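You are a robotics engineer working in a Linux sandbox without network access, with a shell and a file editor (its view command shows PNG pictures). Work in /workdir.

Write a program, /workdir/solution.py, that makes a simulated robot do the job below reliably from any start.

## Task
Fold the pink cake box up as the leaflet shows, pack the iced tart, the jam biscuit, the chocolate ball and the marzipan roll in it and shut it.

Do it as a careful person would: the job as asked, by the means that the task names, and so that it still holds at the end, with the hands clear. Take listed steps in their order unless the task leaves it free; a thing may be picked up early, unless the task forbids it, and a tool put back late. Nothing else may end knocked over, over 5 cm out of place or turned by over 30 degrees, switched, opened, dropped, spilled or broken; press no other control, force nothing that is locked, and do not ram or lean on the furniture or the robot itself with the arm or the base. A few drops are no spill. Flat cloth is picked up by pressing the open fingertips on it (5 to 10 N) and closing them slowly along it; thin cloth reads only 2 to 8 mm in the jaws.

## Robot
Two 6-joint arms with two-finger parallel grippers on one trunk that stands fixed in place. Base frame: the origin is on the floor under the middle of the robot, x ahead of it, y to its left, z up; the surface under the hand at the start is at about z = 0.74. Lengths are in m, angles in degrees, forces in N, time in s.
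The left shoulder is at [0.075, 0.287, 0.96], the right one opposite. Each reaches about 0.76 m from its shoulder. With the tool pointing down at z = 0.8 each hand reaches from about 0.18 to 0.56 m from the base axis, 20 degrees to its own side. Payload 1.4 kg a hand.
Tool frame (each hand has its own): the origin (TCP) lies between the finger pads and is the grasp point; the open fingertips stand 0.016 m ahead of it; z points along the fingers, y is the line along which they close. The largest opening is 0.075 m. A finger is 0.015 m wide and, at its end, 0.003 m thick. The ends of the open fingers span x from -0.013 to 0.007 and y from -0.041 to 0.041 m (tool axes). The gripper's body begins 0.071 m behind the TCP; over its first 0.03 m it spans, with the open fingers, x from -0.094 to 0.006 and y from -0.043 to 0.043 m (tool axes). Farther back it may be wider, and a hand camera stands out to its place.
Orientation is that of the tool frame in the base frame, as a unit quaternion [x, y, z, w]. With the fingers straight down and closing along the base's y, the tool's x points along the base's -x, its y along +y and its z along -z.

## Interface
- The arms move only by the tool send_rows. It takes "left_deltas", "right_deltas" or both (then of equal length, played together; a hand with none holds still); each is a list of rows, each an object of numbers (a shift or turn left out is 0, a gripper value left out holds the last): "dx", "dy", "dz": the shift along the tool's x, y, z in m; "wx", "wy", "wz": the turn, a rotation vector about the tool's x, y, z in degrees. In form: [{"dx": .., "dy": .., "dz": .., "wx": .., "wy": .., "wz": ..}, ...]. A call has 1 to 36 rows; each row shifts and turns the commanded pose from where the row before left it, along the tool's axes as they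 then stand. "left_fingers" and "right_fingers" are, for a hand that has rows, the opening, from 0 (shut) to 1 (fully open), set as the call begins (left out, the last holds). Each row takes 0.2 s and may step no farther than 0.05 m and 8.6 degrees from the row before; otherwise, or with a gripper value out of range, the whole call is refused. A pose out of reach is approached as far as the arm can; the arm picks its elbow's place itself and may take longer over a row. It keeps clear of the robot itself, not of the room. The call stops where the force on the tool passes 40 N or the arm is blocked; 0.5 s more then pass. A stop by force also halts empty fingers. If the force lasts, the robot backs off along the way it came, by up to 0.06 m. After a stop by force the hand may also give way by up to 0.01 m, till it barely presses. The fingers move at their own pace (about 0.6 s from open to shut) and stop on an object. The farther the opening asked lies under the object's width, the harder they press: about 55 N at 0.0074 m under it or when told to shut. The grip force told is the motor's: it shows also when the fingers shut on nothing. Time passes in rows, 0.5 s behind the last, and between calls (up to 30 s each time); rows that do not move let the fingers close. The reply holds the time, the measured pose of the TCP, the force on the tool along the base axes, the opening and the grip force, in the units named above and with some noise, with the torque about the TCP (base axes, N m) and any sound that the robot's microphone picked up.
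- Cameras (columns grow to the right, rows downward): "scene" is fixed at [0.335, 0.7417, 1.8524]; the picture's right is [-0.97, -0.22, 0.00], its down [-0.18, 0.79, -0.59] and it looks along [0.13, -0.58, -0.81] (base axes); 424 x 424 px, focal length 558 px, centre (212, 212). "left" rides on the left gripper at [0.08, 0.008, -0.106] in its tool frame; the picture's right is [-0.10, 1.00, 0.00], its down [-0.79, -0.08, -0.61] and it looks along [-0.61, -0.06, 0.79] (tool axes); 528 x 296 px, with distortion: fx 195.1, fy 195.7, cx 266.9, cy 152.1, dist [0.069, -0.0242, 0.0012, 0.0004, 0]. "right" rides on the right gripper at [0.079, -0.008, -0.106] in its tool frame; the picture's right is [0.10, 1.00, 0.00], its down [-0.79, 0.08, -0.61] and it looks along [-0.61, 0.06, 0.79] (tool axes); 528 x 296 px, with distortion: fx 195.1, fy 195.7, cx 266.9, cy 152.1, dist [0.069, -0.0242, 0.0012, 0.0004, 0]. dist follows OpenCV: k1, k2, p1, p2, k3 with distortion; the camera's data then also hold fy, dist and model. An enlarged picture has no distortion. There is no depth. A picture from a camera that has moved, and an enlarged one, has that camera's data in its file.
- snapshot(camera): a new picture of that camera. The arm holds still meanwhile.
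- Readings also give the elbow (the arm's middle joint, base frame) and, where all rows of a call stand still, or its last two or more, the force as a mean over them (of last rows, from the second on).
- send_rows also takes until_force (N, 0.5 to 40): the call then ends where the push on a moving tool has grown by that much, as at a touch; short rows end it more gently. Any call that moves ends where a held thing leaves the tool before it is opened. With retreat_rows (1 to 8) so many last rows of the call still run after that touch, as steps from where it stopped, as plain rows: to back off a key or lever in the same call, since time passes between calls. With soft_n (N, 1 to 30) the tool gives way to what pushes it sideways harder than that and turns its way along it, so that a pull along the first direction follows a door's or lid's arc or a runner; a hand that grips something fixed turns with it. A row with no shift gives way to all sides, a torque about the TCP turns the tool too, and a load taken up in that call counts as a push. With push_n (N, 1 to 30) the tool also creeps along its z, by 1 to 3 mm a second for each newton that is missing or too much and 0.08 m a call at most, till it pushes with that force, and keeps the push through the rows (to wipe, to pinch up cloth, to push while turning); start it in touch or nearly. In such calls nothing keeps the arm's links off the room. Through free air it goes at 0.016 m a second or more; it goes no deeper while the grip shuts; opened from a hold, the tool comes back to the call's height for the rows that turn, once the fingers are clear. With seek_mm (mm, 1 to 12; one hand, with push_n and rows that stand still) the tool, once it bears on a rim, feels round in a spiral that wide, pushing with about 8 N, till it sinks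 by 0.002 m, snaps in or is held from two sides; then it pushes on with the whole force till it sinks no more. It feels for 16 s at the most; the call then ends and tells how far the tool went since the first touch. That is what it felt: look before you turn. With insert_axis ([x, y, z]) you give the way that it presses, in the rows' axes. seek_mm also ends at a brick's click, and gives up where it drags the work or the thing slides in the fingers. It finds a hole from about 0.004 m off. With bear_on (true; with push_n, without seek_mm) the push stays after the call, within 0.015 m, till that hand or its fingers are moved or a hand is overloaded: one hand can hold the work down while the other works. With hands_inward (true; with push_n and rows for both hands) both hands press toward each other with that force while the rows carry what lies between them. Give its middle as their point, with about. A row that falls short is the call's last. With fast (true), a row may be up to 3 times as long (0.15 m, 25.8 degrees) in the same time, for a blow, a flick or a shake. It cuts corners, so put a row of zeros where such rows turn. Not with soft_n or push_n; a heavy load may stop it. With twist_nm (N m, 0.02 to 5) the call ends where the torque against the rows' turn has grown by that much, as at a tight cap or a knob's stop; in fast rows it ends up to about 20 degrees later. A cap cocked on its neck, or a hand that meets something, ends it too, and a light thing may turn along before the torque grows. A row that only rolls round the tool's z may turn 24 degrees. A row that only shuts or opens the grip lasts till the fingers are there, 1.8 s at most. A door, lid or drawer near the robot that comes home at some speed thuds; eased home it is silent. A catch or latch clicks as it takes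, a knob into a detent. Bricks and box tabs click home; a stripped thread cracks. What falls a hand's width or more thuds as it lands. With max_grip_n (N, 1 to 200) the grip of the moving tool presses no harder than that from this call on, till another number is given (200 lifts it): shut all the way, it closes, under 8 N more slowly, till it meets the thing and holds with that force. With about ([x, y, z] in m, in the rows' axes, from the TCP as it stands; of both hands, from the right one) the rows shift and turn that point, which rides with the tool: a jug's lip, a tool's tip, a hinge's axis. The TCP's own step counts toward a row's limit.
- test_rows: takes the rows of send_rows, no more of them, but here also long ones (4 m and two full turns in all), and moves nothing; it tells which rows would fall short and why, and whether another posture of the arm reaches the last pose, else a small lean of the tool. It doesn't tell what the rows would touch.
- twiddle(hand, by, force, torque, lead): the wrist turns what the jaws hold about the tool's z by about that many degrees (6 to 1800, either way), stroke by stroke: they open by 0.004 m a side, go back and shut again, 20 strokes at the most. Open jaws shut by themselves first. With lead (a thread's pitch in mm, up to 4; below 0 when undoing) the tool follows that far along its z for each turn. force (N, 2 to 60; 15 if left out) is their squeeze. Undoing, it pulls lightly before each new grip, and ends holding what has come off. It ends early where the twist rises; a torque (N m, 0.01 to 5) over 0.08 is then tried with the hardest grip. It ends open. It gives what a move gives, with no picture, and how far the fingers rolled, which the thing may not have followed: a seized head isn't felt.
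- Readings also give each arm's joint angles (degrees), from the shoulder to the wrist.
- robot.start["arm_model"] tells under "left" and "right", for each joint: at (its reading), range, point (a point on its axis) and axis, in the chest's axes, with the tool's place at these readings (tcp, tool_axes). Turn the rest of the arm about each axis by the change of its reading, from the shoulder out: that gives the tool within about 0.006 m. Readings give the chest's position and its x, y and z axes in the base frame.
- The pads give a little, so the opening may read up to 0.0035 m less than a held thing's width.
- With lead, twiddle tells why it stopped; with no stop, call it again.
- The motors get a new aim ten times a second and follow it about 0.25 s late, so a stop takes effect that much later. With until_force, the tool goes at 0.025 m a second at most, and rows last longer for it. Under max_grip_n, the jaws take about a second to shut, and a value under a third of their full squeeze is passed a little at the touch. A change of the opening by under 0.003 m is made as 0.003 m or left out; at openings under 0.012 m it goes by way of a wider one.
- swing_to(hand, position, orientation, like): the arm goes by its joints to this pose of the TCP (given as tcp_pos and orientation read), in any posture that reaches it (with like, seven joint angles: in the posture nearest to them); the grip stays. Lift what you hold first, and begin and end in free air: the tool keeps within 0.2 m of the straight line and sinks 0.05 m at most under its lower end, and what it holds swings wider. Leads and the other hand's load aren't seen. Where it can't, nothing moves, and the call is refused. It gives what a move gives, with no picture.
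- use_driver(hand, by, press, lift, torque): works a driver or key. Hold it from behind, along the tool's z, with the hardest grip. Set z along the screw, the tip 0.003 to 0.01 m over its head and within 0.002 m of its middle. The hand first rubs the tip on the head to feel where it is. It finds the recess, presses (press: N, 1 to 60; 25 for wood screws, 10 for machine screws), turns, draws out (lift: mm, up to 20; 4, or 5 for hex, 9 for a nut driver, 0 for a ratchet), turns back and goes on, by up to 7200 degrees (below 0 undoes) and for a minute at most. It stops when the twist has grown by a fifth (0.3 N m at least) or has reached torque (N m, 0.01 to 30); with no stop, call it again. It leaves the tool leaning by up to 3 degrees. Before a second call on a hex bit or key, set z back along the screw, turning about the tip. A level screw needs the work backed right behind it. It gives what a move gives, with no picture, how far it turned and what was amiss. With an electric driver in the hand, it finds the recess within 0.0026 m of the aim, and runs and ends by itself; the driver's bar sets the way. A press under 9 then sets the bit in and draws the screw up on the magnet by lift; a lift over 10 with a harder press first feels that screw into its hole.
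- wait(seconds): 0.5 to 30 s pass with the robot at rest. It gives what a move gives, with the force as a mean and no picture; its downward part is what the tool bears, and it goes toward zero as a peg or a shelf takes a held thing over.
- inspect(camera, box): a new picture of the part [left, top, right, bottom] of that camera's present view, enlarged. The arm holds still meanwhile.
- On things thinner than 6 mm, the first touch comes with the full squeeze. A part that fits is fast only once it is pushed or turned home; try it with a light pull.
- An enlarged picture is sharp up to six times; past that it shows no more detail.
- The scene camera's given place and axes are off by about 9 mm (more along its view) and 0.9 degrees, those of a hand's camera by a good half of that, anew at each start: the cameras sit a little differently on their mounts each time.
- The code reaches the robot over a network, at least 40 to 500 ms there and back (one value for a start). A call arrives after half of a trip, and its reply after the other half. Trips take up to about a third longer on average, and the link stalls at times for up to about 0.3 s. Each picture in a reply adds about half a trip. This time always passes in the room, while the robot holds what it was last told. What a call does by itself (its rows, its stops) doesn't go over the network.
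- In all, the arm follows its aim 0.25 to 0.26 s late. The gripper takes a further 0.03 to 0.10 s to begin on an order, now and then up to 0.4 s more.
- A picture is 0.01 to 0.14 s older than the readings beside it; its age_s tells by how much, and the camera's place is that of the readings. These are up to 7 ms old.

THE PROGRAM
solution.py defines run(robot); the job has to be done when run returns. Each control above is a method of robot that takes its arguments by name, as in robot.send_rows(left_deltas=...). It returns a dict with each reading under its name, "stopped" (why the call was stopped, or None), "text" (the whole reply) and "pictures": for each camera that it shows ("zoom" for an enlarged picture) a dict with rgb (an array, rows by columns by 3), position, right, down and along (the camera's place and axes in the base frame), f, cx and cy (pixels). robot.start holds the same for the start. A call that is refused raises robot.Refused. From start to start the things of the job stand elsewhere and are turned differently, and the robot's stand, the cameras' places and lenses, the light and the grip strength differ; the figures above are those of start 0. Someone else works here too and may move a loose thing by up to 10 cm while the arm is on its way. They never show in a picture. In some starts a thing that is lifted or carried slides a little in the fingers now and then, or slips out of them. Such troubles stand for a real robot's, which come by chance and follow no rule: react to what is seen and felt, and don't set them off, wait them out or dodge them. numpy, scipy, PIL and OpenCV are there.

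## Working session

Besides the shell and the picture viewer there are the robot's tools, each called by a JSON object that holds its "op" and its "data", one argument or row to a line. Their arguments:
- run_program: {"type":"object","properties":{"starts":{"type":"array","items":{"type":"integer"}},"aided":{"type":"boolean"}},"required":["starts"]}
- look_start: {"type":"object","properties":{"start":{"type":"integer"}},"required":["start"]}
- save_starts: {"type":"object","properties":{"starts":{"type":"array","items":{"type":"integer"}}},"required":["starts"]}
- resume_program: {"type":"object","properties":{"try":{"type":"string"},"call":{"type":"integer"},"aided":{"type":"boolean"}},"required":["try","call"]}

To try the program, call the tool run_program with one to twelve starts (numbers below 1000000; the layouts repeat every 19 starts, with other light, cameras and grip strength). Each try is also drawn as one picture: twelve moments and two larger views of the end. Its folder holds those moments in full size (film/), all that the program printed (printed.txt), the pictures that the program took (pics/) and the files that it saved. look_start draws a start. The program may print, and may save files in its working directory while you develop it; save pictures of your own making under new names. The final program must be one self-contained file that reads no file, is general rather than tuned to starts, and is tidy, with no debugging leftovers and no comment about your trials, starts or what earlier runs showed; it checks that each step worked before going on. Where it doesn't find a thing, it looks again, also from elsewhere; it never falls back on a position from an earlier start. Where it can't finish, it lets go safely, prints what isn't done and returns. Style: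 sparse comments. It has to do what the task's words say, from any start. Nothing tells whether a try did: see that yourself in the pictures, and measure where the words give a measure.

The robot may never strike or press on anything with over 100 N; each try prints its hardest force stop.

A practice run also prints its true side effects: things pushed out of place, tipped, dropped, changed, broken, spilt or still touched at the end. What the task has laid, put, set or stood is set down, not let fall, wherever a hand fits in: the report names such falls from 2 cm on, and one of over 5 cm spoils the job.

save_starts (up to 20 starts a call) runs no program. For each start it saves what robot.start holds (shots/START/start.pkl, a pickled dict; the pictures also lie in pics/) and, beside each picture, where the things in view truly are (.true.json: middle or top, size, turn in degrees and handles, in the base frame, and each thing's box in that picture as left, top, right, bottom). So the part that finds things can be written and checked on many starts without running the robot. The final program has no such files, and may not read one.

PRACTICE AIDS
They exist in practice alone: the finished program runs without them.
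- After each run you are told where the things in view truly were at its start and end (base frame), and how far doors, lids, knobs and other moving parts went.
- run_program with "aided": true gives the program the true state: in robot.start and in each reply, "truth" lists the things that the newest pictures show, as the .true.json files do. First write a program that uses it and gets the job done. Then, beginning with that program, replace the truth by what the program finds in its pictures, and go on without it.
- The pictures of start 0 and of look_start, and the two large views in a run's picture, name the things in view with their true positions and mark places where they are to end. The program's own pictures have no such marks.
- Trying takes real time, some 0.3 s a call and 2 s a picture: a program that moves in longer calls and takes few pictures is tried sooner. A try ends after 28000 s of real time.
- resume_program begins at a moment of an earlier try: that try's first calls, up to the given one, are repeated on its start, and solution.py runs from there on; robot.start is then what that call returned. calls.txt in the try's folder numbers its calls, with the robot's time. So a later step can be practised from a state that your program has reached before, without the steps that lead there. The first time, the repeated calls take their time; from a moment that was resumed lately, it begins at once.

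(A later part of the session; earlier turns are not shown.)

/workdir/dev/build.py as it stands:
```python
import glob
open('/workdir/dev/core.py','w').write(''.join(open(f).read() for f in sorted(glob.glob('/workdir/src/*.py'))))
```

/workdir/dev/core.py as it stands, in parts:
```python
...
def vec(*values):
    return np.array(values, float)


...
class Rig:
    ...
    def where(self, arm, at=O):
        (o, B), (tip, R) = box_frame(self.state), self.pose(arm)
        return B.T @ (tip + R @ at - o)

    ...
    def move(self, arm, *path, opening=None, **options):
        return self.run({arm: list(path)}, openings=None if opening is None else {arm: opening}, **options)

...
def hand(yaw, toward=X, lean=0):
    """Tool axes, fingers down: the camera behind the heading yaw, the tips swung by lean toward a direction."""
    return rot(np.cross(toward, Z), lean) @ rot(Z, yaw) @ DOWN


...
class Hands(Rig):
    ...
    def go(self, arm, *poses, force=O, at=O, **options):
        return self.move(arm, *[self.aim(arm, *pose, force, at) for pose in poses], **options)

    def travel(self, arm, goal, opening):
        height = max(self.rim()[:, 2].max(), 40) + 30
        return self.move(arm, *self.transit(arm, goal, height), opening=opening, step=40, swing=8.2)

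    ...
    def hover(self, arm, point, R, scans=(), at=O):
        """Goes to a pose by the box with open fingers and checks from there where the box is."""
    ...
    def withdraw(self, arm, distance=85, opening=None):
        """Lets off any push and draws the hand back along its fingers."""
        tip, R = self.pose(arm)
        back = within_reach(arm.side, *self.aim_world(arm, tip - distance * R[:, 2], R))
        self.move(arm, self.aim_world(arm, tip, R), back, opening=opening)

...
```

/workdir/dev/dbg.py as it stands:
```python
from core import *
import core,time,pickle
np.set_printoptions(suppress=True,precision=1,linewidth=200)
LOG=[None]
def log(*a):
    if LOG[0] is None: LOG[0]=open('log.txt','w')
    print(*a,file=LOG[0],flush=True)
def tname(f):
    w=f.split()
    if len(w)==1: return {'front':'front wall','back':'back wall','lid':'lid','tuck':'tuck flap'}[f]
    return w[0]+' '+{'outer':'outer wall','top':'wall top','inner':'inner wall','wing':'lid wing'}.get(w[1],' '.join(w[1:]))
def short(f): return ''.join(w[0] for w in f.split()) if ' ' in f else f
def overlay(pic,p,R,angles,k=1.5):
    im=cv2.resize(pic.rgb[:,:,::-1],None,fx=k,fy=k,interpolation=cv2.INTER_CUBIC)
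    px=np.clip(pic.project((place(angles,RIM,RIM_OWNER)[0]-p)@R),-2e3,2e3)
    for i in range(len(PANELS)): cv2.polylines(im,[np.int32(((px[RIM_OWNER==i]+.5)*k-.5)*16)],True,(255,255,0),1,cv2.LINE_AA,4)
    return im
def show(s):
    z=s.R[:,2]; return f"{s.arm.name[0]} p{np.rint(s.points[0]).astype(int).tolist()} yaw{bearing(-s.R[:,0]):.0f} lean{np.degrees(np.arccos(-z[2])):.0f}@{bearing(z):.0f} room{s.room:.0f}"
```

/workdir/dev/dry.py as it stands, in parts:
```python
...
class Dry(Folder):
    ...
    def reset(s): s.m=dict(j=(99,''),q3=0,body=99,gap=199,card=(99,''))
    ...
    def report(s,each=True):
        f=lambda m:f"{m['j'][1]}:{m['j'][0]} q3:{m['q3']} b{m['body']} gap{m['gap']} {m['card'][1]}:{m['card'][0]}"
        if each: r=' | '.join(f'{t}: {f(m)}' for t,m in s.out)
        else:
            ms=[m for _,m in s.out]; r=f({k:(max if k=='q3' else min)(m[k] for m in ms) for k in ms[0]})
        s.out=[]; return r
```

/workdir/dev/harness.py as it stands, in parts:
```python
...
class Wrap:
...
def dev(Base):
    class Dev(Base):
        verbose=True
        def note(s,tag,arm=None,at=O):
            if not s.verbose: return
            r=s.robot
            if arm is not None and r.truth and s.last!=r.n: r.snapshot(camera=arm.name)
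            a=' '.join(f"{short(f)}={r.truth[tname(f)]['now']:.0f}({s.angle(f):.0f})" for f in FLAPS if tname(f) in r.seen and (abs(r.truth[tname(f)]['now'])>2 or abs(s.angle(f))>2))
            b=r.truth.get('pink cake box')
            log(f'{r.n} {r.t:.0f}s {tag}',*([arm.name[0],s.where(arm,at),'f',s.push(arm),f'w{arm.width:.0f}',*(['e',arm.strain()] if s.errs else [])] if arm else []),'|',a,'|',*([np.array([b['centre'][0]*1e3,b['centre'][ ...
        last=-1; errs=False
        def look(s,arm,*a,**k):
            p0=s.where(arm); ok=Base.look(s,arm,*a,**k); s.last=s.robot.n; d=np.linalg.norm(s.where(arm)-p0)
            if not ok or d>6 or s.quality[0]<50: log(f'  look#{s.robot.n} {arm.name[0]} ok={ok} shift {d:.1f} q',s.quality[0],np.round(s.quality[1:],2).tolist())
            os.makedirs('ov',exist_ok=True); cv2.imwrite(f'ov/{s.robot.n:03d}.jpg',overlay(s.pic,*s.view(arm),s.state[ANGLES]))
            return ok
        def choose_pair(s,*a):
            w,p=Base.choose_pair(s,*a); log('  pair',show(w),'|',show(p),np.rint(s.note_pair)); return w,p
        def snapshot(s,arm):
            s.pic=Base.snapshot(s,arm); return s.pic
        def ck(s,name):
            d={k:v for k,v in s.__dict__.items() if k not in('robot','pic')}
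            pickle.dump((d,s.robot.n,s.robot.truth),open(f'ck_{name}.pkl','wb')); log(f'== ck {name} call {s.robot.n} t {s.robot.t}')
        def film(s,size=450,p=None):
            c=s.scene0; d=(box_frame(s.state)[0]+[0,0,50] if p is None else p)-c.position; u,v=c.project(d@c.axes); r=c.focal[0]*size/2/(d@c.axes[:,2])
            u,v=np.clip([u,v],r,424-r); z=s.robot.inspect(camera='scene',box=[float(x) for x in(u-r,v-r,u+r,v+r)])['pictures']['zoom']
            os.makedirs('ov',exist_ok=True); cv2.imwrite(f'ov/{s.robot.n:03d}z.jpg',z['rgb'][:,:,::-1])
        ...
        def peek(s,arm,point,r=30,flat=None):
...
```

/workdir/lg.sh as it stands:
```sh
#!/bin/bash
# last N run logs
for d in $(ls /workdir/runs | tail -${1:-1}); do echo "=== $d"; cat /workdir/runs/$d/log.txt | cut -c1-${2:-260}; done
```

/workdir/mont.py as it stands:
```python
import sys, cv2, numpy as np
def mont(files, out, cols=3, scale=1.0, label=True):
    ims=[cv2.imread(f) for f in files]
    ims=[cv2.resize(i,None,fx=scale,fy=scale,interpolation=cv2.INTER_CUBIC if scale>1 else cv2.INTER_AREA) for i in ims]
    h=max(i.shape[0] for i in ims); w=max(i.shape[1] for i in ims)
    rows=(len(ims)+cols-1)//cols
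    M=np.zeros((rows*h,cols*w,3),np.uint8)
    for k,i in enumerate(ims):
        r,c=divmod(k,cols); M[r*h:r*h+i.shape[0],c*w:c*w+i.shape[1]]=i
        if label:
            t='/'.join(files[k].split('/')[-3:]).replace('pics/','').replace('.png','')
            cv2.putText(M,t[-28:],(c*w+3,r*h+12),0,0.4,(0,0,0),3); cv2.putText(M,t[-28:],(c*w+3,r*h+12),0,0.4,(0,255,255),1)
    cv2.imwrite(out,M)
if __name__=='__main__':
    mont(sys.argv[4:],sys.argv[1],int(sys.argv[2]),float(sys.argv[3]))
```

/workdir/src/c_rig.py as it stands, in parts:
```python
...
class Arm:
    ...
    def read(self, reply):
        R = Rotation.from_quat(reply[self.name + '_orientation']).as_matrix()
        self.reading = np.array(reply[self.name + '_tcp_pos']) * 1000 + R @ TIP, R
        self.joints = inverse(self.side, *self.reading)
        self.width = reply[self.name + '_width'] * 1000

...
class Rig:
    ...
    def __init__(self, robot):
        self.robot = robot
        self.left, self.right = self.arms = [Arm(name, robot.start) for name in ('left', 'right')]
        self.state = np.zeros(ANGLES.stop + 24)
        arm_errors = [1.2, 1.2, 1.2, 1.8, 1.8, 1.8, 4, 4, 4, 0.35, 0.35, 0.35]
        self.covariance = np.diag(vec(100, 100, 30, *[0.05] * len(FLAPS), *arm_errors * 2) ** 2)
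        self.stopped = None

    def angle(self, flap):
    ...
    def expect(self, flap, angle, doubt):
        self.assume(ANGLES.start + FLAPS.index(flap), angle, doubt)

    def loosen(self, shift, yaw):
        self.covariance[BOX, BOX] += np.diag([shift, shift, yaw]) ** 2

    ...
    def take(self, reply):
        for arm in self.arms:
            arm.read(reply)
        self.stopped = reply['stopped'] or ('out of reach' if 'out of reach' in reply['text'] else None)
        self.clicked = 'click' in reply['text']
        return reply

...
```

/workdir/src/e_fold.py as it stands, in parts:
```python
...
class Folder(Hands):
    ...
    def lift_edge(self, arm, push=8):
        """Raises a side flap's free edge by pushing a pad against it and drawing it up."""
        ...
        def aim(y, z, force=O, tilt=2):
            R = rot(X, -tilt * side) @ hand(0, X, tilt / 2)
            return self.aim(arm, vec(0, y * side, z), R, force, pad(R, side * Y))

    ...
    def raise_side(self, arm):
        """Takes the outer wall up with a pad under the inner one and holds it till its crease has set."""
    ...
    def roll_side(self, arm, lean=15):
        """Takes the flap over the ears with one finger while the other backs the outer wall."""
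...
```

View /workdir/tmp/m.jpg

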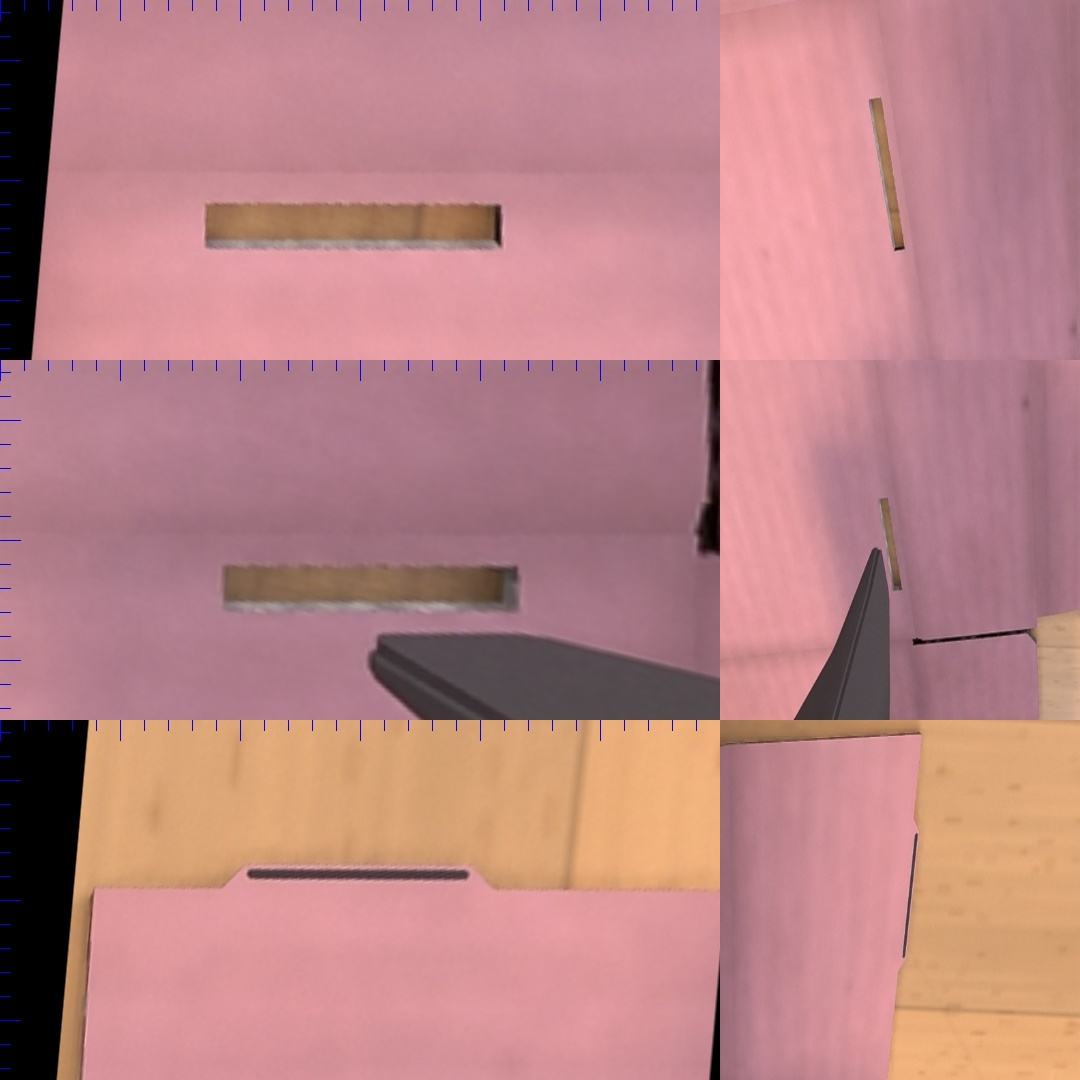

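```bash
cd /workdir && cat > solution.py <<'E'
import sys; sys.path.insert(0,'/workdir/dev')
from harness import *
@guard
def run(robot):
    g=dev(Folder)(robot,'/workdir/runs/043_start0/ck_240.pkl'); L,R=g.left,g.right; arm=R
    P=lambda z,v=84:(vec(-5,-v,z),hand(0,X,15))
    g.snapshot(L)
    g.go(arm,P(17,82),opening=18,step=4,pause=1); g.note('down',arm)
    g.move(arm,opening=0,max_grip_n=15,pause=3); g.note('sq15',arm); g.peek(L,vec(-10,-86,10),40)
    g.move(arm,opening=0,max_grip_n=6,pause=3); g.note('sq6',arm)
    for z,f in((14,6),(11,10),(8,14),(6,16)):
        g.go(arm,P(z),force=-f*Z,step=5,pause=2); g.note(f'press{f}',arm)
    g.peek(L,vec(-10,-86,10),40)
    g.go(arm,(g.where(arm),P(0)[1]),step=5); g.move(arm,opening=30,max_grip_n=200); g.note('30',arm); g.peek(L,vec(-10,-86,10),40)
E
```

```text
(no output)
```

{"op": "resume_program", "data": {
  "try": "043_start0",
  "call": 249,
  "aided": true
}}

```text
start 0: the program ran to its end; ended at 437 s after 21 calls; force stops 0; side effects: cakebox left back ear is still touched; picture: runs/045_start0/film.png
truly, at the start (base frame, m): pink cake box middle [0.407, 0.15, 0.741], turned -84.0 degrees; iced tart middle [0.486, -0.153, 0.756], turned -41.0 degrees; pink cake box inside top [0.411, 0.15, 0.742], turned -84.0 degrees; jam biscuit middle [0.558, -0.216, 0.756], turned -41.0 degrees; chocolate ball middle [0.407, -0.244, 0.759], turned -41.0 degrees; marzipan roll middle [0.48, -0.307, 0.756], turned -35.0 degrees; cake sheet middle [0.483, -0.23, 0.744], turned -41.0 degrees; pink cake box front wall middle [0.323, 0.141, 0.741], turned to 0.0 degrees (shut 90.0, open 0.0); pink cake box right front ear middle [0.337, 0.028, 0.741], turned to -0.0 degrees (shut 90.0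, open 0.0); pink cake box left front ear middle [0.312, 0.254, 0.741], turned to -0.0 degrees (shut 90.0, open 0.0); pink cake box right inner wall middle [0.426, -0.022, 0.741], turned to 0.0 degrees (shut 90.0, open 0.0); pink cake box right outer wall middle [0.42, 0.034, 0.741], turned to -0.0 degrees (shut 90.0, open 0.0); pink cake box right wall top middle [0.423, 0.005, 0.741], turned to 0.0 degrees (shut 90.0, open 0.0); pink cake box left outer wall middle [0.394, 0.266, 0.741], turned to -0.0 degrees (shut 90.0, open 0.0); pink cake box left wall top middle [0.391, 0.294, 0.741], turned to 0.0 degrees (shut 90.0, open 0.0); pink cake box back wall middle [0.491, 0.159, 0.741], turned to -0.0 degrees (shut 90.0, open 0.0)
truly, at the end (base frame, m): pink cake box middle [0.359, 0.235, 0.741], turned -92.0 degrees; iced tart middle [0.486, -0.153, 0.756], turned -41.0 degrees; pink cake box inside top [0.363, 0.235, 0.742], turned -92.0 degrees; jam biscuit middle [0.558, -0.216, 0.756], turned -41.0 degrees; chocolate ball middle [0.407, -0.244, 0.759], turned -41.0 degrees; marzipan roll middle [0.48, -0.307, 0.756], turned -35.0 degrees; pink cake box right outer wall middle [0.357, 0.144, 0.767], turned to 89.5 degrees (shut 90.0, open 0.0); pink cake box right inner wall middle [0.357, 0.149, 0.768], turned to 91.5 degrees (shut 90.0, open 0.0); pink cake box left back ear middle [0.396, 0.32, 0.766], turned to 95.0 degrees (shut 90.0, open 0.0); pink cake box right front ear middle [0.323, 0.147, 0.767], turned to 89.5 degrees (shut 90.0, open 0.0); pink cake box right wall top middle [0.357, 0.146, 0.793], turned to 87.7 degrees (shut 90.0, open 0.0); pink cake box left outer wall middle [0.363, 0.352, 0.741], turned to 0.1 degrees (shut 90.0, open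 0.0); pink cake box left front ear middle [0.328, 0.326, 0.767], turned to 86.5 degrees (shut 90.0, open 0.0); pink cake box left wall top middle [0.364, 0.38, 0.741], turned to 0.6 degrees (shut 90.0, open 0.0); pink cake box back wall middle [0.419, 0.233, 0.767], turned to 88.2 degrees (shut 90.0, open 0.0); pink cake box left inner wall middle [0.365, 0.408, 0.741], turned to 0.0 degrees (shut 90.0, open 0.0)
truly, parts that move: pink cake box front wall turns from 90 (shut) to 0 (open) degrees: 0 at the start, 0 to 87.1 on the way, 87.1 at the end; pink cake box right front ear turns from 90 (shut) to 0 (open) degrees: -0 at the start, -0 to 91.5 on the way, 89.5 at the end; pink cake box left front ear turns from 90 (shut) to 0 (open) degrees: -0 at the start, -0 to 86.5 on the way, 86.5 at the end; pink cake box right inner wall turns from 90 (shut) to 0 (open) degrees: 0 at the start, 0 to 109.8 on the way, 91.5 at the end; pink cake box right outer wall turns from 90 (shut) to 0 (open) degrees: -0 at the start, -0 to 89.8 on the way, 89.5 at the end; pink cake box right wall top turns from 90 (shut) to 0 (open) degrees: 0 at the start, 0 to 89.2 on the way, 87.7 at the end; pink cake box left outer wall turns from 90 (shut) to 0 (open) degrees: -0 at the start, -0 to 0.1 on the way, 0.1 at the end; pink cake box left wall top turns from 90 (shut) to 0 (open) degrees: 0 at the start, 0 to 0.6 on the way, 0.6 at the end
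```

```bash
cd /workdir && ./lg.sh 1 | sed 's/([-0-9]*)//g'; d=runs/$(ls runs | tail -1); python3 mont.py tmp/m.jpg 3 0.7 $d/ov/*p.jpg
```

```text
=== 045_start0
252 417s down r [ -0.9 -77.4  21.9] f [ 0.4 -0.1 -1.6] w17 e [ 0.3 -0.3  1.6 -0.2  0.5  0. ] | front=84 back=88 lfe=86 lbe=95 ro=89 rt=87 ri=77 rfe=89 rbe=89 | [360 234  -1]  [352 233   0]
254 420s sq15 r [ -1.6 -81.6  21.6] f [ 0.9  1.  -2.7] w6 e [ 0.4 -1.   3.  -1.9  0.3  0.3] | front=84 back=88 lfe=86 lbe=95 ro=90 rt=70 ri=110 rfe=90 rbe=90 | [359 235  -2]  [352 233   0]
257 422s sq6 r [ -1.7 -81.5  21.5] f [ 0.9  1.  -2.7] w6 e [ 0.4 -1.   3.  -2.   0.3  0.2] | front=84 back=88 lfe=86 lbe=95 ro=90 rt=70 ri=110 rfe=90 rbe=90 | [359 235  -2]  [352 233   0]
259 424s press6 r [ -1.4 -83.2  19.5] f [ 0.3  0.4 -7.9] w6 e [ 0.3  2.2  2.4 -0.4  0.   0.1] | front=84 back=88 lfe=86 lbe=95 ro=90 rt=75 ri=106 rfe=90 rbe=90 | [359 235  -2]  [352 233   0]
  # 260 ['heard: click, click']
261 427s press10 r [ -1.  -83.8  16.3] f [  0.6   0.8 -12.6] w7 e [ 0.4  3.   4.5 -1.  -0.   0.2] | front=86 back=88 lfe=86 lbe=95 ro=90 rt=88 ri=92 rfe=90 rbe=90 | [359 235  -2]  [352 233   0]
263 429s press14 r [ -2.3 -84.    3.2] f [ -0.4  -0.4 -12.8] w6 e [ 0.3  4.3  3.2  1.4 -0.1  0.2] | front=87 back=88 lfe=86 lbe=95 ro=90 rt=89 ri=91 rfe=90 rbe=90 | [359 235  -2]  [352 233   0]
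265 431s press16 r [ -2.5 -84.3   2.7] f [ -0.2  -0.3 -15.3] w6 e [ 0.3  5.2  3.7  1.3 -0.1  0.1] | front=87 back=88 lfe=86 lbe=95 ro=90 rt=89 ri=91 rfe=90 rbe=90 | [359 235  -2]  [352 233   0]
269 437s 30 r [  1.  -83.    8.2] f [ 0.6  0.3 -2. ] w30 e [ 0.4 -0.   1.3 -0.8  0.5  0.2] | front=87 back=88 lfe=86 lbe=95 ro=90 rt=88 ri=92 rfe=90 rbe=90 | [359 235  -2]  [352 233   0]
```

View /workdir/tmp/m.jpg

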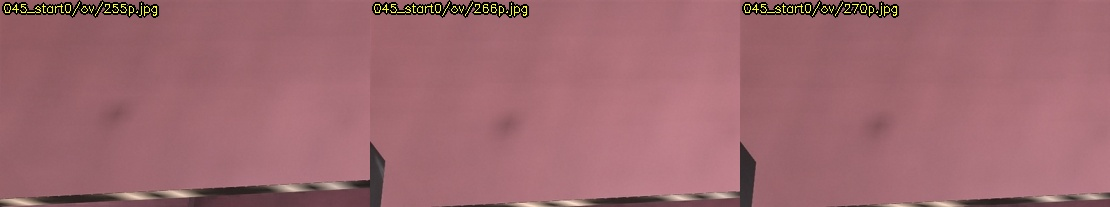

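```bash
cd /workdir && python3 - <<'E'
p='src/e_fold.py'; s=open(p).read()
s=s.rstrip('\n')+'''

    def lock_side(self, arm, lean=15):
        """Clamps the two walls lightly and slides down them, so that the pad drags the tabs into their slots."""
        wall = lambda z, y: (vec(-5, y, z), hand(0, X, lean))
        self.go(arm, wall(21, 86 * arm.side), opening=18, step=4, pause=1)
        self.move(arm, opening=0, max_grip_n=15, pause=3)
        self.note('squeezed', arm)
        y, self.clicks = self.where(arm)[1], 0
        self.move(arm, opening=0, max_grip_n=6, pause=2)
        self.move(arm, self.aim(arm, *wall(16, y), -7 * Z), self.aim(arm, *wall(5, y), -12 * Z), step=5, pause=3)
        self.note('slid', arm)
        self.move(arm, opening=0, max_grip_n=200)
        for part in ('outer', 'top', 'inner', 'front ear', 'back ear'):
            self.expect(f'{arm.name} {part}', 90, 0.5)
        self.expect('front', 87, 1.5)
        self.expect('back', 88, 1.5)
        return self.clicks > 0
'''
open(p,'w').write(s)
p='src/c_rig.py'; s=open(p).read()
s=s.replace("self.clicked = 'click' in reply['text']","self.clicks += reply['text'].count('click')").replace("        self.stopped = None\n","        self.stopped, self.clicks = None, 0\n")
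open(p,'w').write(s)
p='dev/harness.py'; s=open(p).read()
s=s.replace("last=-1; errs=False","last=-1; errs=False; clicks=0")
open(p,'w').write(s)
E
python3 dev/build.py
cat > dev/d4.py <<'E'
from dry import *
g=Dry(359,235,-2,front=87,back=88,lid=-41,lw=35,lfe=86,lbe=90,rfe=90,rbe=90,ro=90,rt=90,ri=90); L,R=g.left,g.right
g.skip=['ro','rt','ri','rfe','rbe']; g.travel(R,g.aim(R,vec(-5,-88,5),hand(0,X,15)),0); g.reset(); g.go(R,(vec(-5,-88,5),hand(0,X,15)),force=-12*Z); g.note('hold')
g.skip=['lo','lt','li','lfe','lbe']
g.lift_edge(L); g.raise_side(L); g.roll_side(L); g.lock_side(L); print(g.report())
E
cd dev && python3 d4.py; cd ..
cat > solution.py <<'E'
import sys; sys.path.insert(0,'/workdir/dev')
from harness import *
@guard
def run(robot):
    g=dev(Folder)(robot,'/workdir/runs/041_start0/ck_held.pkl'); L,R=g.left,g.right
    g.loosen(5,3); g.hover(R,vec(-5,-150,105),hand(0,X,15)); g.note('look',R)
    g.roll_side(R); log(g.lock_side(R)); g.ck('right')
    g.withdraw(L,opening=34); g.loosen(3,2)
    g.lift_edge(L); g.raise_side(L); g.ck('raised'); g.roll_side(L); log(g.lock_side(L)); g.note('both',L); g.ck('both'); g.film()
E
```

```text
hold: rJ3:8 q3:40 b52 gap13 rw:14 | lifted: lJ4:4 q3:114 b42 gap-20 lw:-18 | rest: lJ4:40 q3:113 b99 gap90 lw:8 | before: lJ4:32 q3:103 b78 gap141 lw:30 | under: lJ4:40 q3:106 b77 gap120 lw:14 | up: lJ4:39 q3:115 b75 gap46 lw:13 | rest: lJ4:23 q3:113 b75 gap57 lw:17 | behind: lJ4:34 q3:105 b63 gap160 lw:55 | 115: lJ4:43 q3:115 b61 gap90 lw:30 | 180: lJ5:44 q3:127 b59 gap61 lw:10 | fork 200: lJ3:45 q3:130 b59 gap56 lw:7 | fork 220: lJ3:44 q3:131 b59 gap54 lw:4 | fork 240: lJ3:43 q3:132 b59 gap51 lw:2 | squeezed: lJ3:42 q3:133 b58 gap40 lw:4 | slid: lJ3:40 q3:134 b58 gap38 lw:-1
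```

{"op": "resume_program", "data": {
  "try": "041_start0",
  "call": 235,
  "aided": true
}}

```text
start 0: the program ran to its end; ended at 498 s after 63 calls; force stops 0; side effects: cakebox is still touched; cakebox right side is still touched; cakebox right inner is still touched; cakebox left side is still touched; cakebox left inner is still touched; picture: runs/046_start0/film.png
truly, at the start (base frame, m): pink cake box middle [0.407, 0.15, 0.741], turned -84.0 degrees; iced tart middle [0.486, -0.153, 0.756], turned -41.0 degrees; pink cake box inside top [0.411, 0.15, 0.742], turned -84.0 degrees; jam biscuit middle [0.558, -0.216, 0.756], turned -41.0 degrees; chocolate ball middle [0.407, -0.244, 0.759], turned -41.0 degrees; marzipan roll middle [0.48, -0.307, 0.756], turned -35.0 degrees; cake sheet middle [0.483, -0.23, 0.744], turned -41.0 degrees; pink cake box front wall middle [0.323, 0.141, 0.741], turned to 0.0 degrees (shut 90.0, open 0.0); pink cake box right front ear middle [0.337, 0.028, 0.741], turned to -0.0 degrees (shut 90.0, open 0.0); pink cake box left front ear middle [0.312, 0.254, 0.741], turned to -0.0 degrees (shut 90.0, open 0.0); pink cake box right inner wall middle [0.426, -0.022, 0.741], turned to 0.0 degrees (shut 90.0, open 0.0); pink cake box right outer wall middle [0.42, 0.034, 0.741], turned to -0.0 degrees (shut 90.0, open 0.0); pink cake box right wall top middle [0.423, 0.005, 0.741], turned to 0.0 degrees (shut 90.0, open 0.0); pink cake box left outer wall middle [0.394, 0.266, 0.741], turned to -0.0 degrees (shut 90.0, open 0.0); pink cake box left wall top middle [0.391, 0.294, 0.741], turned to 0.0 degrees (shut 90.0, open 0.0); pink cake box back wall middle [0.491, 0.159, 0.741], turned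 to -0.0 degrees (shut 90.0, open 0.0)
truly, at the end (base frame, m): pink cake box middle [0.359, 0.232, 0.741], turned -91.0 degrees; iced tart middle [0.486, -0.153, 0.756], turned -41.0 degrees; pink cake box inside top [0.363, 0.232, 0.742], turned -91.0 degrees; jam biscuit middle [0.558, -0.216, 0.756], turned -41.0 degrees; chocolate ball middle [0.407, -0.244, 0.759], turned -41.0 degrees; marzipan roll middle [0.48, -0.307, 0.756], turned -35.0 degrees; pink cake box right outer wall middle [0.358, 0.141, 0.767], turned to 90.0 degrees (shut 90.0, open 0.0); pink cake box right inner wall middle [0.358, 0.145, 0.767], turned to 91.5 degrees (shut 90.0, open 0.0); pink cake box left outer wall middle [0.361, 0.322, 0.767], turned to 90.4 degrees (shut 90.0, open 0.0); pink cake box left inner wall middle [0.361, 0.318, 0.768], turned to 100.1 degrees (shut 90.0, open 0.0); pink cake box left front ear middle [0.327, 0.321, 0.767], turned to 89.8 degrees (shut 90.0, open 0.0); pink cake box right front ear middle [0.324, 0.144, 0.767], turned to 89.6 degrees (shut 90.0, open 0.0); pink cake box right wall top middle [0.358, 0.143, 0.793], turned to 89.1 degrees (shut 90.0, open 0.0); pink cake box left wall top middle [0.361, 0.32, 0.793], turned to 80.5 degrees (shut 90.0, open 0.0); pink cake box right back ear middle [0.392, 0.143, 0.766], turned to 89.6 degrees (shut 90.0, open 0.0); pink cake box left back ear middle [0.395, 0.32, 0.766], turned to 89.8 degrees (shut 90.0, open 0.0)
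truly, parts that move: pink cake box front wall turns from 90 (shut) to 0 (open) degrees: 0 at the start, 0 to 87.3 on the way, 87.3 at the end; pink cake box right front ear turns from 90 (shut) to 0 (open) degrees: -0 at the start, -0 to 95 on the way, 89.6 at the end; pink cake box left front ear turns from 90 (shut) to 0 (open) degrees: -0 at the start, -0 to 90 on the way, 89.8 at the end; pink cake box right inner wall turns from 90 (shut) to 0 (open) degrees: 0 at the start, 0 to 107.6 on the way, 91.5 at the end; pink cake box right outer wall turns from 90 (shut) to 0 (open) degrees: -0 at the start, -0 to 90.4 on the way, 90 at the end; pink cake box right wall top turns from 90 (shut) to 0 (open) degrees: 0 at the start, 0 to 89.1 on the way, 89.1 at the end; pink cake box left outer wall turns from 90 (shut) to 0 (open) degrees: -0 at the start, -0 to 90.4 on the way, 90.4 at the end; pink cake box left wall top turns from 90 (shut) to 0 (open) degrees: 0 at the start, 0 to 92.2 on the way, 80.5 at the end
```

```bash
cd /workdir && ./lg.sh 1 | sed 's/([-0-9]*)//g'; d=runs/$(ls runs | tail -1); python3 mont.py tmp/m.jpg 3 1 $d/ov/*z.jpg
```

```text
=== 046_start0
  look#237 r ok=True shift 7.8 q 127 [0.01, 0.04]
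237 403s look r [   4.6 -153.4  100.3] f [ 0.   0.  -0.2] w75 e [ 0.   0.   0.1 -0.   0.   0. ] | front=81 back=88 lfe=86 lbe=95 lw=35 ro=42 rt=31 ri=8 | [359 235  -1]  [353 233   2]
239 405s behind r [  -6.9 -185.4   58.2] f [-0.3 -0.2 -0.2] w48 e [ 0.3  0.5 -1.4  0.9  0.2  0.5] | front=81 back=88 lfe=86 lbe=95 lw=35 ro=42 rt=31 ri=8 rfe=85 | [359 235  -1]  [353 233   2]
241 409s 115 r [  -5.9 -101.2   71.8] f [ 0.2  1.5 -1.8] w48 e [ 0.4  0.7 -1.1  0.2  0.3  0.8] | back=88 lfe=86 lbe=95 lw=35 ro=74 rt=38 ri=9 rfe=86 rbe=88 | [359 235  -1]  [353 233   2]
243 411s 180 r [ -3.  -74.7  51. ] f [ 0.2 -0.3 -1.7] w48 e [ 0.3  1.1 -0.9  1.3  0.9  0.4] | front=81 back=88 lfe=86 lbe=95 lw=35 ro=84 rt=70 ri=18 rfe=88 rbe=89 | [359 235  -1]  [353 233   2]
245 414s fork 200 r [ -2.  -72.6  44.4] f [ 0.2 -1.  -3.6] w44 e [ 0.2  1.9 -0.1  2.6  1.5  0.2] | front=82 back=88 lfe=86 lbe=95 lw=35 ro=85 rt=73 ri=28 rfe=95 rbe=89 | [359 235  -1]  [353 233   2]
247 416s fork 220 r [ -2.2 -78.4  28.3] f [ 0.  -1.  -2.2] w36 e [0.2 1.  0.3 1.9 1.1 0.2] | front=84 back=88 lfe=86 lbe=95 ro=87 rt=68 ri=70 rfe=89 rbe=89 | [359 235  -1]  [353 233   2]
249 418s fork 240 r [ -3.2 -85.1  18.2] f [ 0.  -0.9 -1.4] w24 e [0.2 0.7 0.2 1.5 0.9 0.2] | back=88 lfe=86 lbe=95 lw=35 ro=89 rt=86 ri=80 rfe=89 rbe=90 | [359 235  -1]  [353 233   2]
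252 422s squeezed r [ -2.1 -83.5  24. ] f [ 0.3  0.1 -1.2] w6 e [ 0.2 -0.3  1.3 -0.4  0.2 -0.1] | back=88 lfe=86 lbe=95 lw=35 ro=90 rt=73 ri=108 rfe=90 rbe=90 | [360 234  -1]  [353 233   2]
  # 254 ['heard: click, click']
255 428s slid r [ -3.6 -84.9   1.1] f [ -0.4  -0.5 -10.7] w6 e [ 0.3  4.2  1.9  1.5 -0.1 -0.2] | front=87 back=88 lfe=86 lbe=95 ro=90 rt=89 ri=92 rfe=90 rbe=90 | [360 234  -1]  [353 233   2]
True
== ck right call 256 t 429.4
  look#259 l ok=True shift 7.4 q 193 [0.0, 0.05]
265 449s lifted l [ -0.  146.8  50.6] f [ 0.1 -1.5  0.4] w75 e [ 0.1 -0.2  0.2  0.5 -1.6  0.5] | front=87 lo=8 lt=59 li=13 lfe=86 lbe=86 lw=11 ro=90 rt=89 ri=92 rfe=90 rbe=90 | [360 232  -1]  [354 236   0]
268 454s rest l [  0.1 217.3  69.1] f [ 0. -0.  0.] w75 e [ 0.  0.  0.  0. -0. -0.] | front=87 back=88 lt=30 li=2 lfe=86 lbe=86 ro=90 rt=89 ri=92 rfe=90 rbe=90 | [360 232  -1]  [355 236   0]
270 456s before l [  0.8 188.3   6.6] f [-0.3 -0.6 -1.1] w56 e [ 0.4  0.5 -0.2  0.2  0.3  0.1] | front=87 lt=30 li=2 lfe=86 lbe=86 ro=90 rt=89 ri=92 rfe=90 rbe=90 | [360 232  -1]  [355 236   0]
272 460s under l [  0.7 148.8  37.8] f [-0.3 -0.7 -0.1] w56 e [ 0.3  0.3 -0.2  0.8 -0.4 -0.3] | front=87 lo=17 lt=42 li=5 lfe=86 lbe=86 ro=90 rt=89 ri=92 rfe=90 rbe=90 | [360 232  -1]  [355 236   0]
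274 464s up l [-0.1 79.1 70.4] f [-0.2 -0.9 -0.6] w56 e [ 0.2  0.2  0.1  0.5 -0.4 -0.3] | lo=80 lt=46 li=6 lfe=89 lbe=89 ro=90 rt=89 ri=92 rfe=90 rbe=90 | [360 232  -1]  [355 236   0]
277 473s rest l [  1.3 204.6  83.9] f [0. 0. 0.] w56 e [ 0. -0.  0. -0.  0. -0.] | front=87 back=88 lo=44 lt=31 li=3 ro=90 rt=89 ri=92 rfe=90 rbe=90 | [360 232  -1]  [355 236   0]
== ck raised call 277 t 472.8
279 474s behind l [ -4.7 181.3  58.1] f [0.  0.2 0.7] w48 e [-0.  -0.5  0.3  0.  -0.1  0.4] | front=87 back=88 lo=44 lt=31 li=3 lfe=87 ro=90 rt=89 ri=92 rfe=90 rbe=90 | [360 232  -1]  [355 236   0]
281 478s 115 l [-3.9 99.2 71.5] f [ 0.6 -1.1 -1. ] w48 e [ 0.2 -0.3  0.7 -0.4 -0.4  0.6] | front=87 lo=77 lt=39 li=4 lfe=88 lbe=88 ro=90 rt=89 ri=92 rfe=90 rbe=90 | [360 232  -1]  [355 236   0]
283 481s 180 l [-3.9 76.7 42.3] f [-0.2  0.5  0.3] w48 e [ 0.1 -0.4  0.2  0.1  0.6  0.3] | lo=83 lt=88 li=12 lfe=89 lbe=89 ro=90 rt=89 ri=92 rfe=90 rbe=90 | [360 232  -1]  [355 236   0]
285 482s fork 200 l [-3.7 79.8 35.9] f [ 0.7  0.2 -4.6] w44 e [ 0.3  0.1  1.1 -0.9  1.5  0.6] | front=87 back=88 lo=82 lt=70 li=48 lfe=89 lbe=89 ro=90 rt=89 ri=92 rfe=90 rbe=90 | [360 232  -1]  [355 236   0]
287 485s fork 220 l [-5.9 82.3 20.4] f [-0.5  1.   1.7] w36 e [ 0.  -0.9  0.6  0.3  1.   0.3] | front=87 back=88 lo=88 lt=78 li=69 lfe=89 lbe=89 ro=90 rt=89 ri=92 rfe=90 rbe=90 | [359 232  -1]  [355 236   0]
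289 487s fork 240 l [-8.3 85.3 12.8] f [-0.6  0.7  3.1] w24 e [-0.2 -0.9  0.3  0.4  0.5 -0. ] | front=87 back=88 lo=89 lt=92 li=74 lfe=90 lbe=90 ro=90 rt=89 ri=92 rfe=90 rbe=90 | [359 232  -1]  [355 236   0]
292 490s squeezed l [-8.3 83.4 16.6] f [-0.1  0.6  3.1] w13 e [-0.  -1.1  0.2 -0.3  0.8  0.3] | front=87 back=88 lo=90 lt=78 li=92 lfe=90 lbe=90 ro=90 rt=89 ri=92 rfe=90 rbe=90 | [359 232  -1]  [355 236   0]
295 495s slid l [-14.3  86.1  -0.5] f [ 0.6 -0.3 -9.4] w6 e [ 0.2  0.9  2.1 -0.2 -0.6  0.5] | front=87 back=88 lo=90 lt=81 li=100 lfe=90 lbe=90 ro=90 rt=89 ri=92 rfe=90 rbe=90 | [359 232  -1]  [355 236   0]
False
297 497s both l [-14.2  85.9  -0.5] f [ 0.6 -0.3 -9.4] w6 e [ 0.1  0.9  2.1 -0.3 -0.6  0.5] | front=87 back=88 lo=90 lt=80 li=100 lfe=90 lbe=90 ro=90 rt=89 ri=92 rfe=90 rbe=90 | [359 232  -1]  [355 236   0]
== ck both call 297 t 497.0
```

View /workdir/tmp/m.jpg

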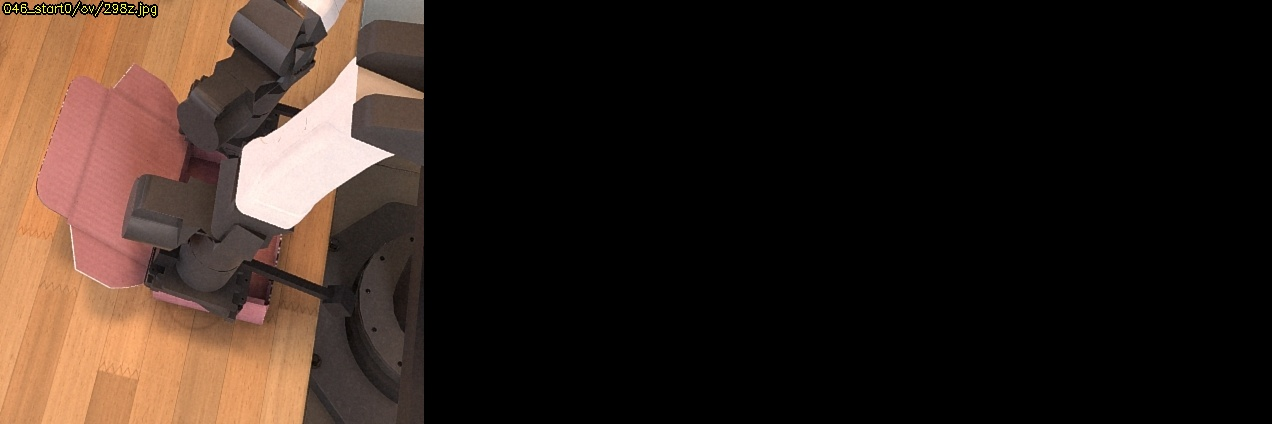

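```bash
cd /workdir && python3 - <<'E'
p='src/e_fold.py'; s=open(p).read()
i=s.index('    def lock_side')
s=s[:i]+'''    def lock_side(self, arm, lean=15):
        """Clamps the two walls lightly and slides down them, so that the pad drags the tabs into their slots."""
        wall = lambda z, y: (vec(-12, y, z), hand(0, X, lean))
        y, self.clicks = 86 * arm.side, 0
        for height in (15, 22, 10, 22, 7, 22):
            self.go(arm, wall(height, y - 3 * arm.side), opening=17, step=6, pause=1, max_grip_n=200)
            self.go(arm, wall(2 * height - self.where(arm)[2], y), opening=0, max_grip_n=18, pause=3)
            self.note('squeezed', arm)
            if arm.width > 8:
                self.move(arm, opening=0, max_grip_n=200, pause=1)
                self.note('hard', arm)
            _, y, z = self.where(arm)
            self.move(arm, opening=0, max_grip_n=6, pause=2)
            self.move(arm, self.aim(arm, *wall(z, y), -7 * Z), self.aim(arm, *wall(5, y), -12 * Z), step=5, pause=3)
            self.note('slid', arm)
            if self.clicks:
                break
            self.go(arm, wall(4, y), opening=17, max_grip_n=200)
        self.move(arm, opening=0, max_grip_n=200)
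        for part in ('outer', 'top', 'inner', 'front ear', 'back ear'):
            self.expect(f'{arm.name} {part}', 90, 0.5)
        self.expect('front', 87, 1.5)
        self.expect('back', 88, 1.5)
        return self.clicks > 0
'''
open(p,'w').write(s)
E
python3 dev/build.py
cat > solution.py <<'E'
import sys; sys.path.insert(0,'/workdir/dev')
from harness import *
@guard
def run(robot):
    g=dev(Folder)(robot,'/workdir/runs/046_start0/ck_raised.pkl'); L,R=g.left,g.right
    g.verbose=False; g.roll_side(L); g.verbose=True; log(g.lock_side(L))
    g.go(L,(g.where(L),hand(0,X,15))); g.move(L,opening=30); g.withdraw(L); g.move(L,opening=75)
    g.expect('left wing',15,12); g.expect('right wing',0,8); g.expect('lid',-41,8); g.expect('tuck',0,4); g.loosen(3,2)
    g.hover(L,vec(20,110,170),hand(0,X,30)); g.note('both',L); g.ck('both')
E
```

```text
(no output)
```

{"op": "resume_program", "data": {
  "try": "046_start0",
  "call": 277,
  "aided": true
}}

```text
start 0: the program ran to its end; ended at 502 s after 19 calls; force stops 0; side effects: cakebox is still touched; cakebox right side is still touched; cakebox right inner is still touched; picture: runs/047_start0/film.png
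truly, at the start (base frame, m): pink cake box middle [0.407, 0.15, 0.741], turned -84.0 degrees; iced tart middle [0.486, -0.153, 0.756], turned -41.0 degrees; pink cake box inside top [0.411, 0.15, 0.742], turned -84.0 degrees; jam biscuit middle [0.558, -0.216, 0.756], turned -41.0 degrees; chocolate ball middle [0.407, -0.244, 0.759], turned -41.0 degrees; marzipan roll middle [0.48, -0.307, 0.756], turned -35.0 degrees; cake sheet middle [0.483, -0.23, 0.744], turned -41.0 degrees; pink cake box front wall middle [0.323, 0.141, 0.741], turned to 0.0 degrees (shut 90.0, open 0.0); pink cake box right front ear middle [0.337, 0.028, 0.741], turned to -0.0 degrees (shut 90.0, open 0.0); pink cake box left front ear middle [0.312, 0.254, 0.741], turned to -0.0 degrees (shut 90.0, open 0.0); pink cake box right inner wall middle [0.426, -0.022, 0.741], turned to 0.0 degrees (shut 90.0, open 0.0); pink cake box right outer wall middle [0.42, 0.034, 0.741], turned to -0.0 degrees (shut 90.0, open 0.0); pink cake box right wall top middle [0.423, 0.005, 0.741], turned to 0.0 degrees (shut 90.0, open 0.0); pink cake box left outer wall middle [0.394, 0.266, 0.741], turned to -0.0 degrees (shut 90.0, open 0.0); pink cake box left wall top middle [0.391, 0.294, 0.741], turned to 0.0 degrees (shut 90.0, open 0.0); pink cake box back wall middle [0.491, 0.159, 0.741], turned to -0.0 degrees (shut 90.0, open 0.0)
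truly, at the end (base frame, m): pink cake box middle [0.359, 0.232, 0.741], turned -91.0 degrees; iced tart middle [0.486, -0.153, 0.756], turned -41.0 degrees; pink cake box inside top [0.363, 0.232, 0.742], turned -91.0 degrees; jam biscuit middle [0.558, -0.216, 0.756], turned -41.0 degrees; chocolate ball middle [0.407, -0.244, 0.759], turned -41.0 degrees; marzipan roll middle [0.48, -0.307, 0.756], turned -35.0 degrees; pink cake box right outer wall middle [0.358, 0.141, 0.767], turned to 90.0 degrees (shut 90.0, open 0.0); pink cake box right inner wall middle [0.358, 0.145, 0.767], turned to 91.5 degrees (shut 90.0, open 0.0); pink cake box right front ear middle [0.324, 0.144, 0.766], turned to 89.6 degrees (shut 90.0, open 0.0); pink cake box right wall top middle [0.358, 0.143, 0.793], turned to 89.1 degrees (shut 90.0, open 0.0); pink cake box right back ear middle [0.392, 0.143, 0.766], turned to 89.6 degrees (shut 90.0, open 0.0); pink cake box front wall middle [0.3, 0.233, 0.767], turned to 87.8 degrees (shut 90.0, open 0.0); pink cake box back wall middle [0.419, 0.231, 0.767], turned to 88.0 degrees (shut 90.0, open 0.0); pink cake box left lid wing middle [0.466, 0.331, 0.833], turned to 11.4 degrees (shut 90.0, open 0.0); pink cake box left wall top middle [0.361, 0.32, 0.793], turned to 88.0 degrees (shut 90.0, open 0.0); pink cake box right lid wing middle [0.465, 0.128, 0.83], turned to 0.2 degrees (shut 90.0, open 0.0)
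truly, parts that move: pink cake box front wall turns from 90 (shut) to 0 (open) degrees: 0 at the start, 0 to 87.8 on the way, 87.8 at the end; pink cake box right front ear turns from 90 (shut) to 0 (open) degrees: -0 at the start, -0 to 95 on the way, 89.6 at the end; pink cake box left front ear turns from 90 (shut) to 0 (open) degrees: -0 at the start, -0 to 90 on the way, 89.5 at the end; pink cake box right inner wall turns from 90 (shut) to 0 (open) degrees: 0 at the start, 0 to 107.6 on the way, 91.5 at the end; pink cake box right outer wall turns from 90 (shut) to 0 (open) degrees: -0 at the start, -0 to 90.4 on the way, 90 at the end; pink cake box right wall top turns from 90 (shut) to 0 (open) degrees: 0 at the start, 0 to 89.1 on the way, 89.1 at the end; pink cake box left outer wall turns from 90 (shut) to 0 (open) degrees: -0 at the start, -0 to 90.4 on the way, 89.5 at the end; pink cake box left wall top turns from 90 (shut) to 0 (open) degrees: 0 at the start, 0 to 95 on the way, 88 at the end
```

```bash
cd /workdir && ./lg.sh 1 | sed 's/ e \[[^]]*\]//'; d=runs/$(ls runs | tail -1); cp $(ls $d/ov/*.jpg | tail -1) tmp/m.jpg
```

```text
=== 047_start0
286 488s squeezed l [-9.3 87.1 14.2] f [-0.8 -0.2  3.3] w6 | front=87(87) back=88(86) lo=90(43) lt=71(31) li=110(9) lfe=90(86) lbe=90(86) ro=90(90) rt=89(90) ri=92(90) rfe=90(90) rbe=90(90) | [359 232  -1]  [355 236   0]
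  # 288 ['heard: click, click']
289 493s slid l [-11.1  87.    0.4] f [-0.6  0.3 -7.4] w6 | front=88(87) back=88(86) lo=90(43) lt=90(31) li=91(9) lfe=90(86) lbe=90(86) ro=90(90) rt=89(90) ri=92(90) rfe=90(90) rbe=90(90) | [359 232  -1]  [355 236   0]
True
296 502s both l [ 17.6 108.2 166.6] f [-0.  0.  0.] w75 | front=88(87) back=88(88) lid=-50(-50) lo=90(90) lt=88(90) lw=11(17) ro=90(90) rt=89(90) ri=92(90) rfe=90(90) rbe=90(90) | [359 232  -1]  [356 236   0]
== ck both call 296 t 501.7
```

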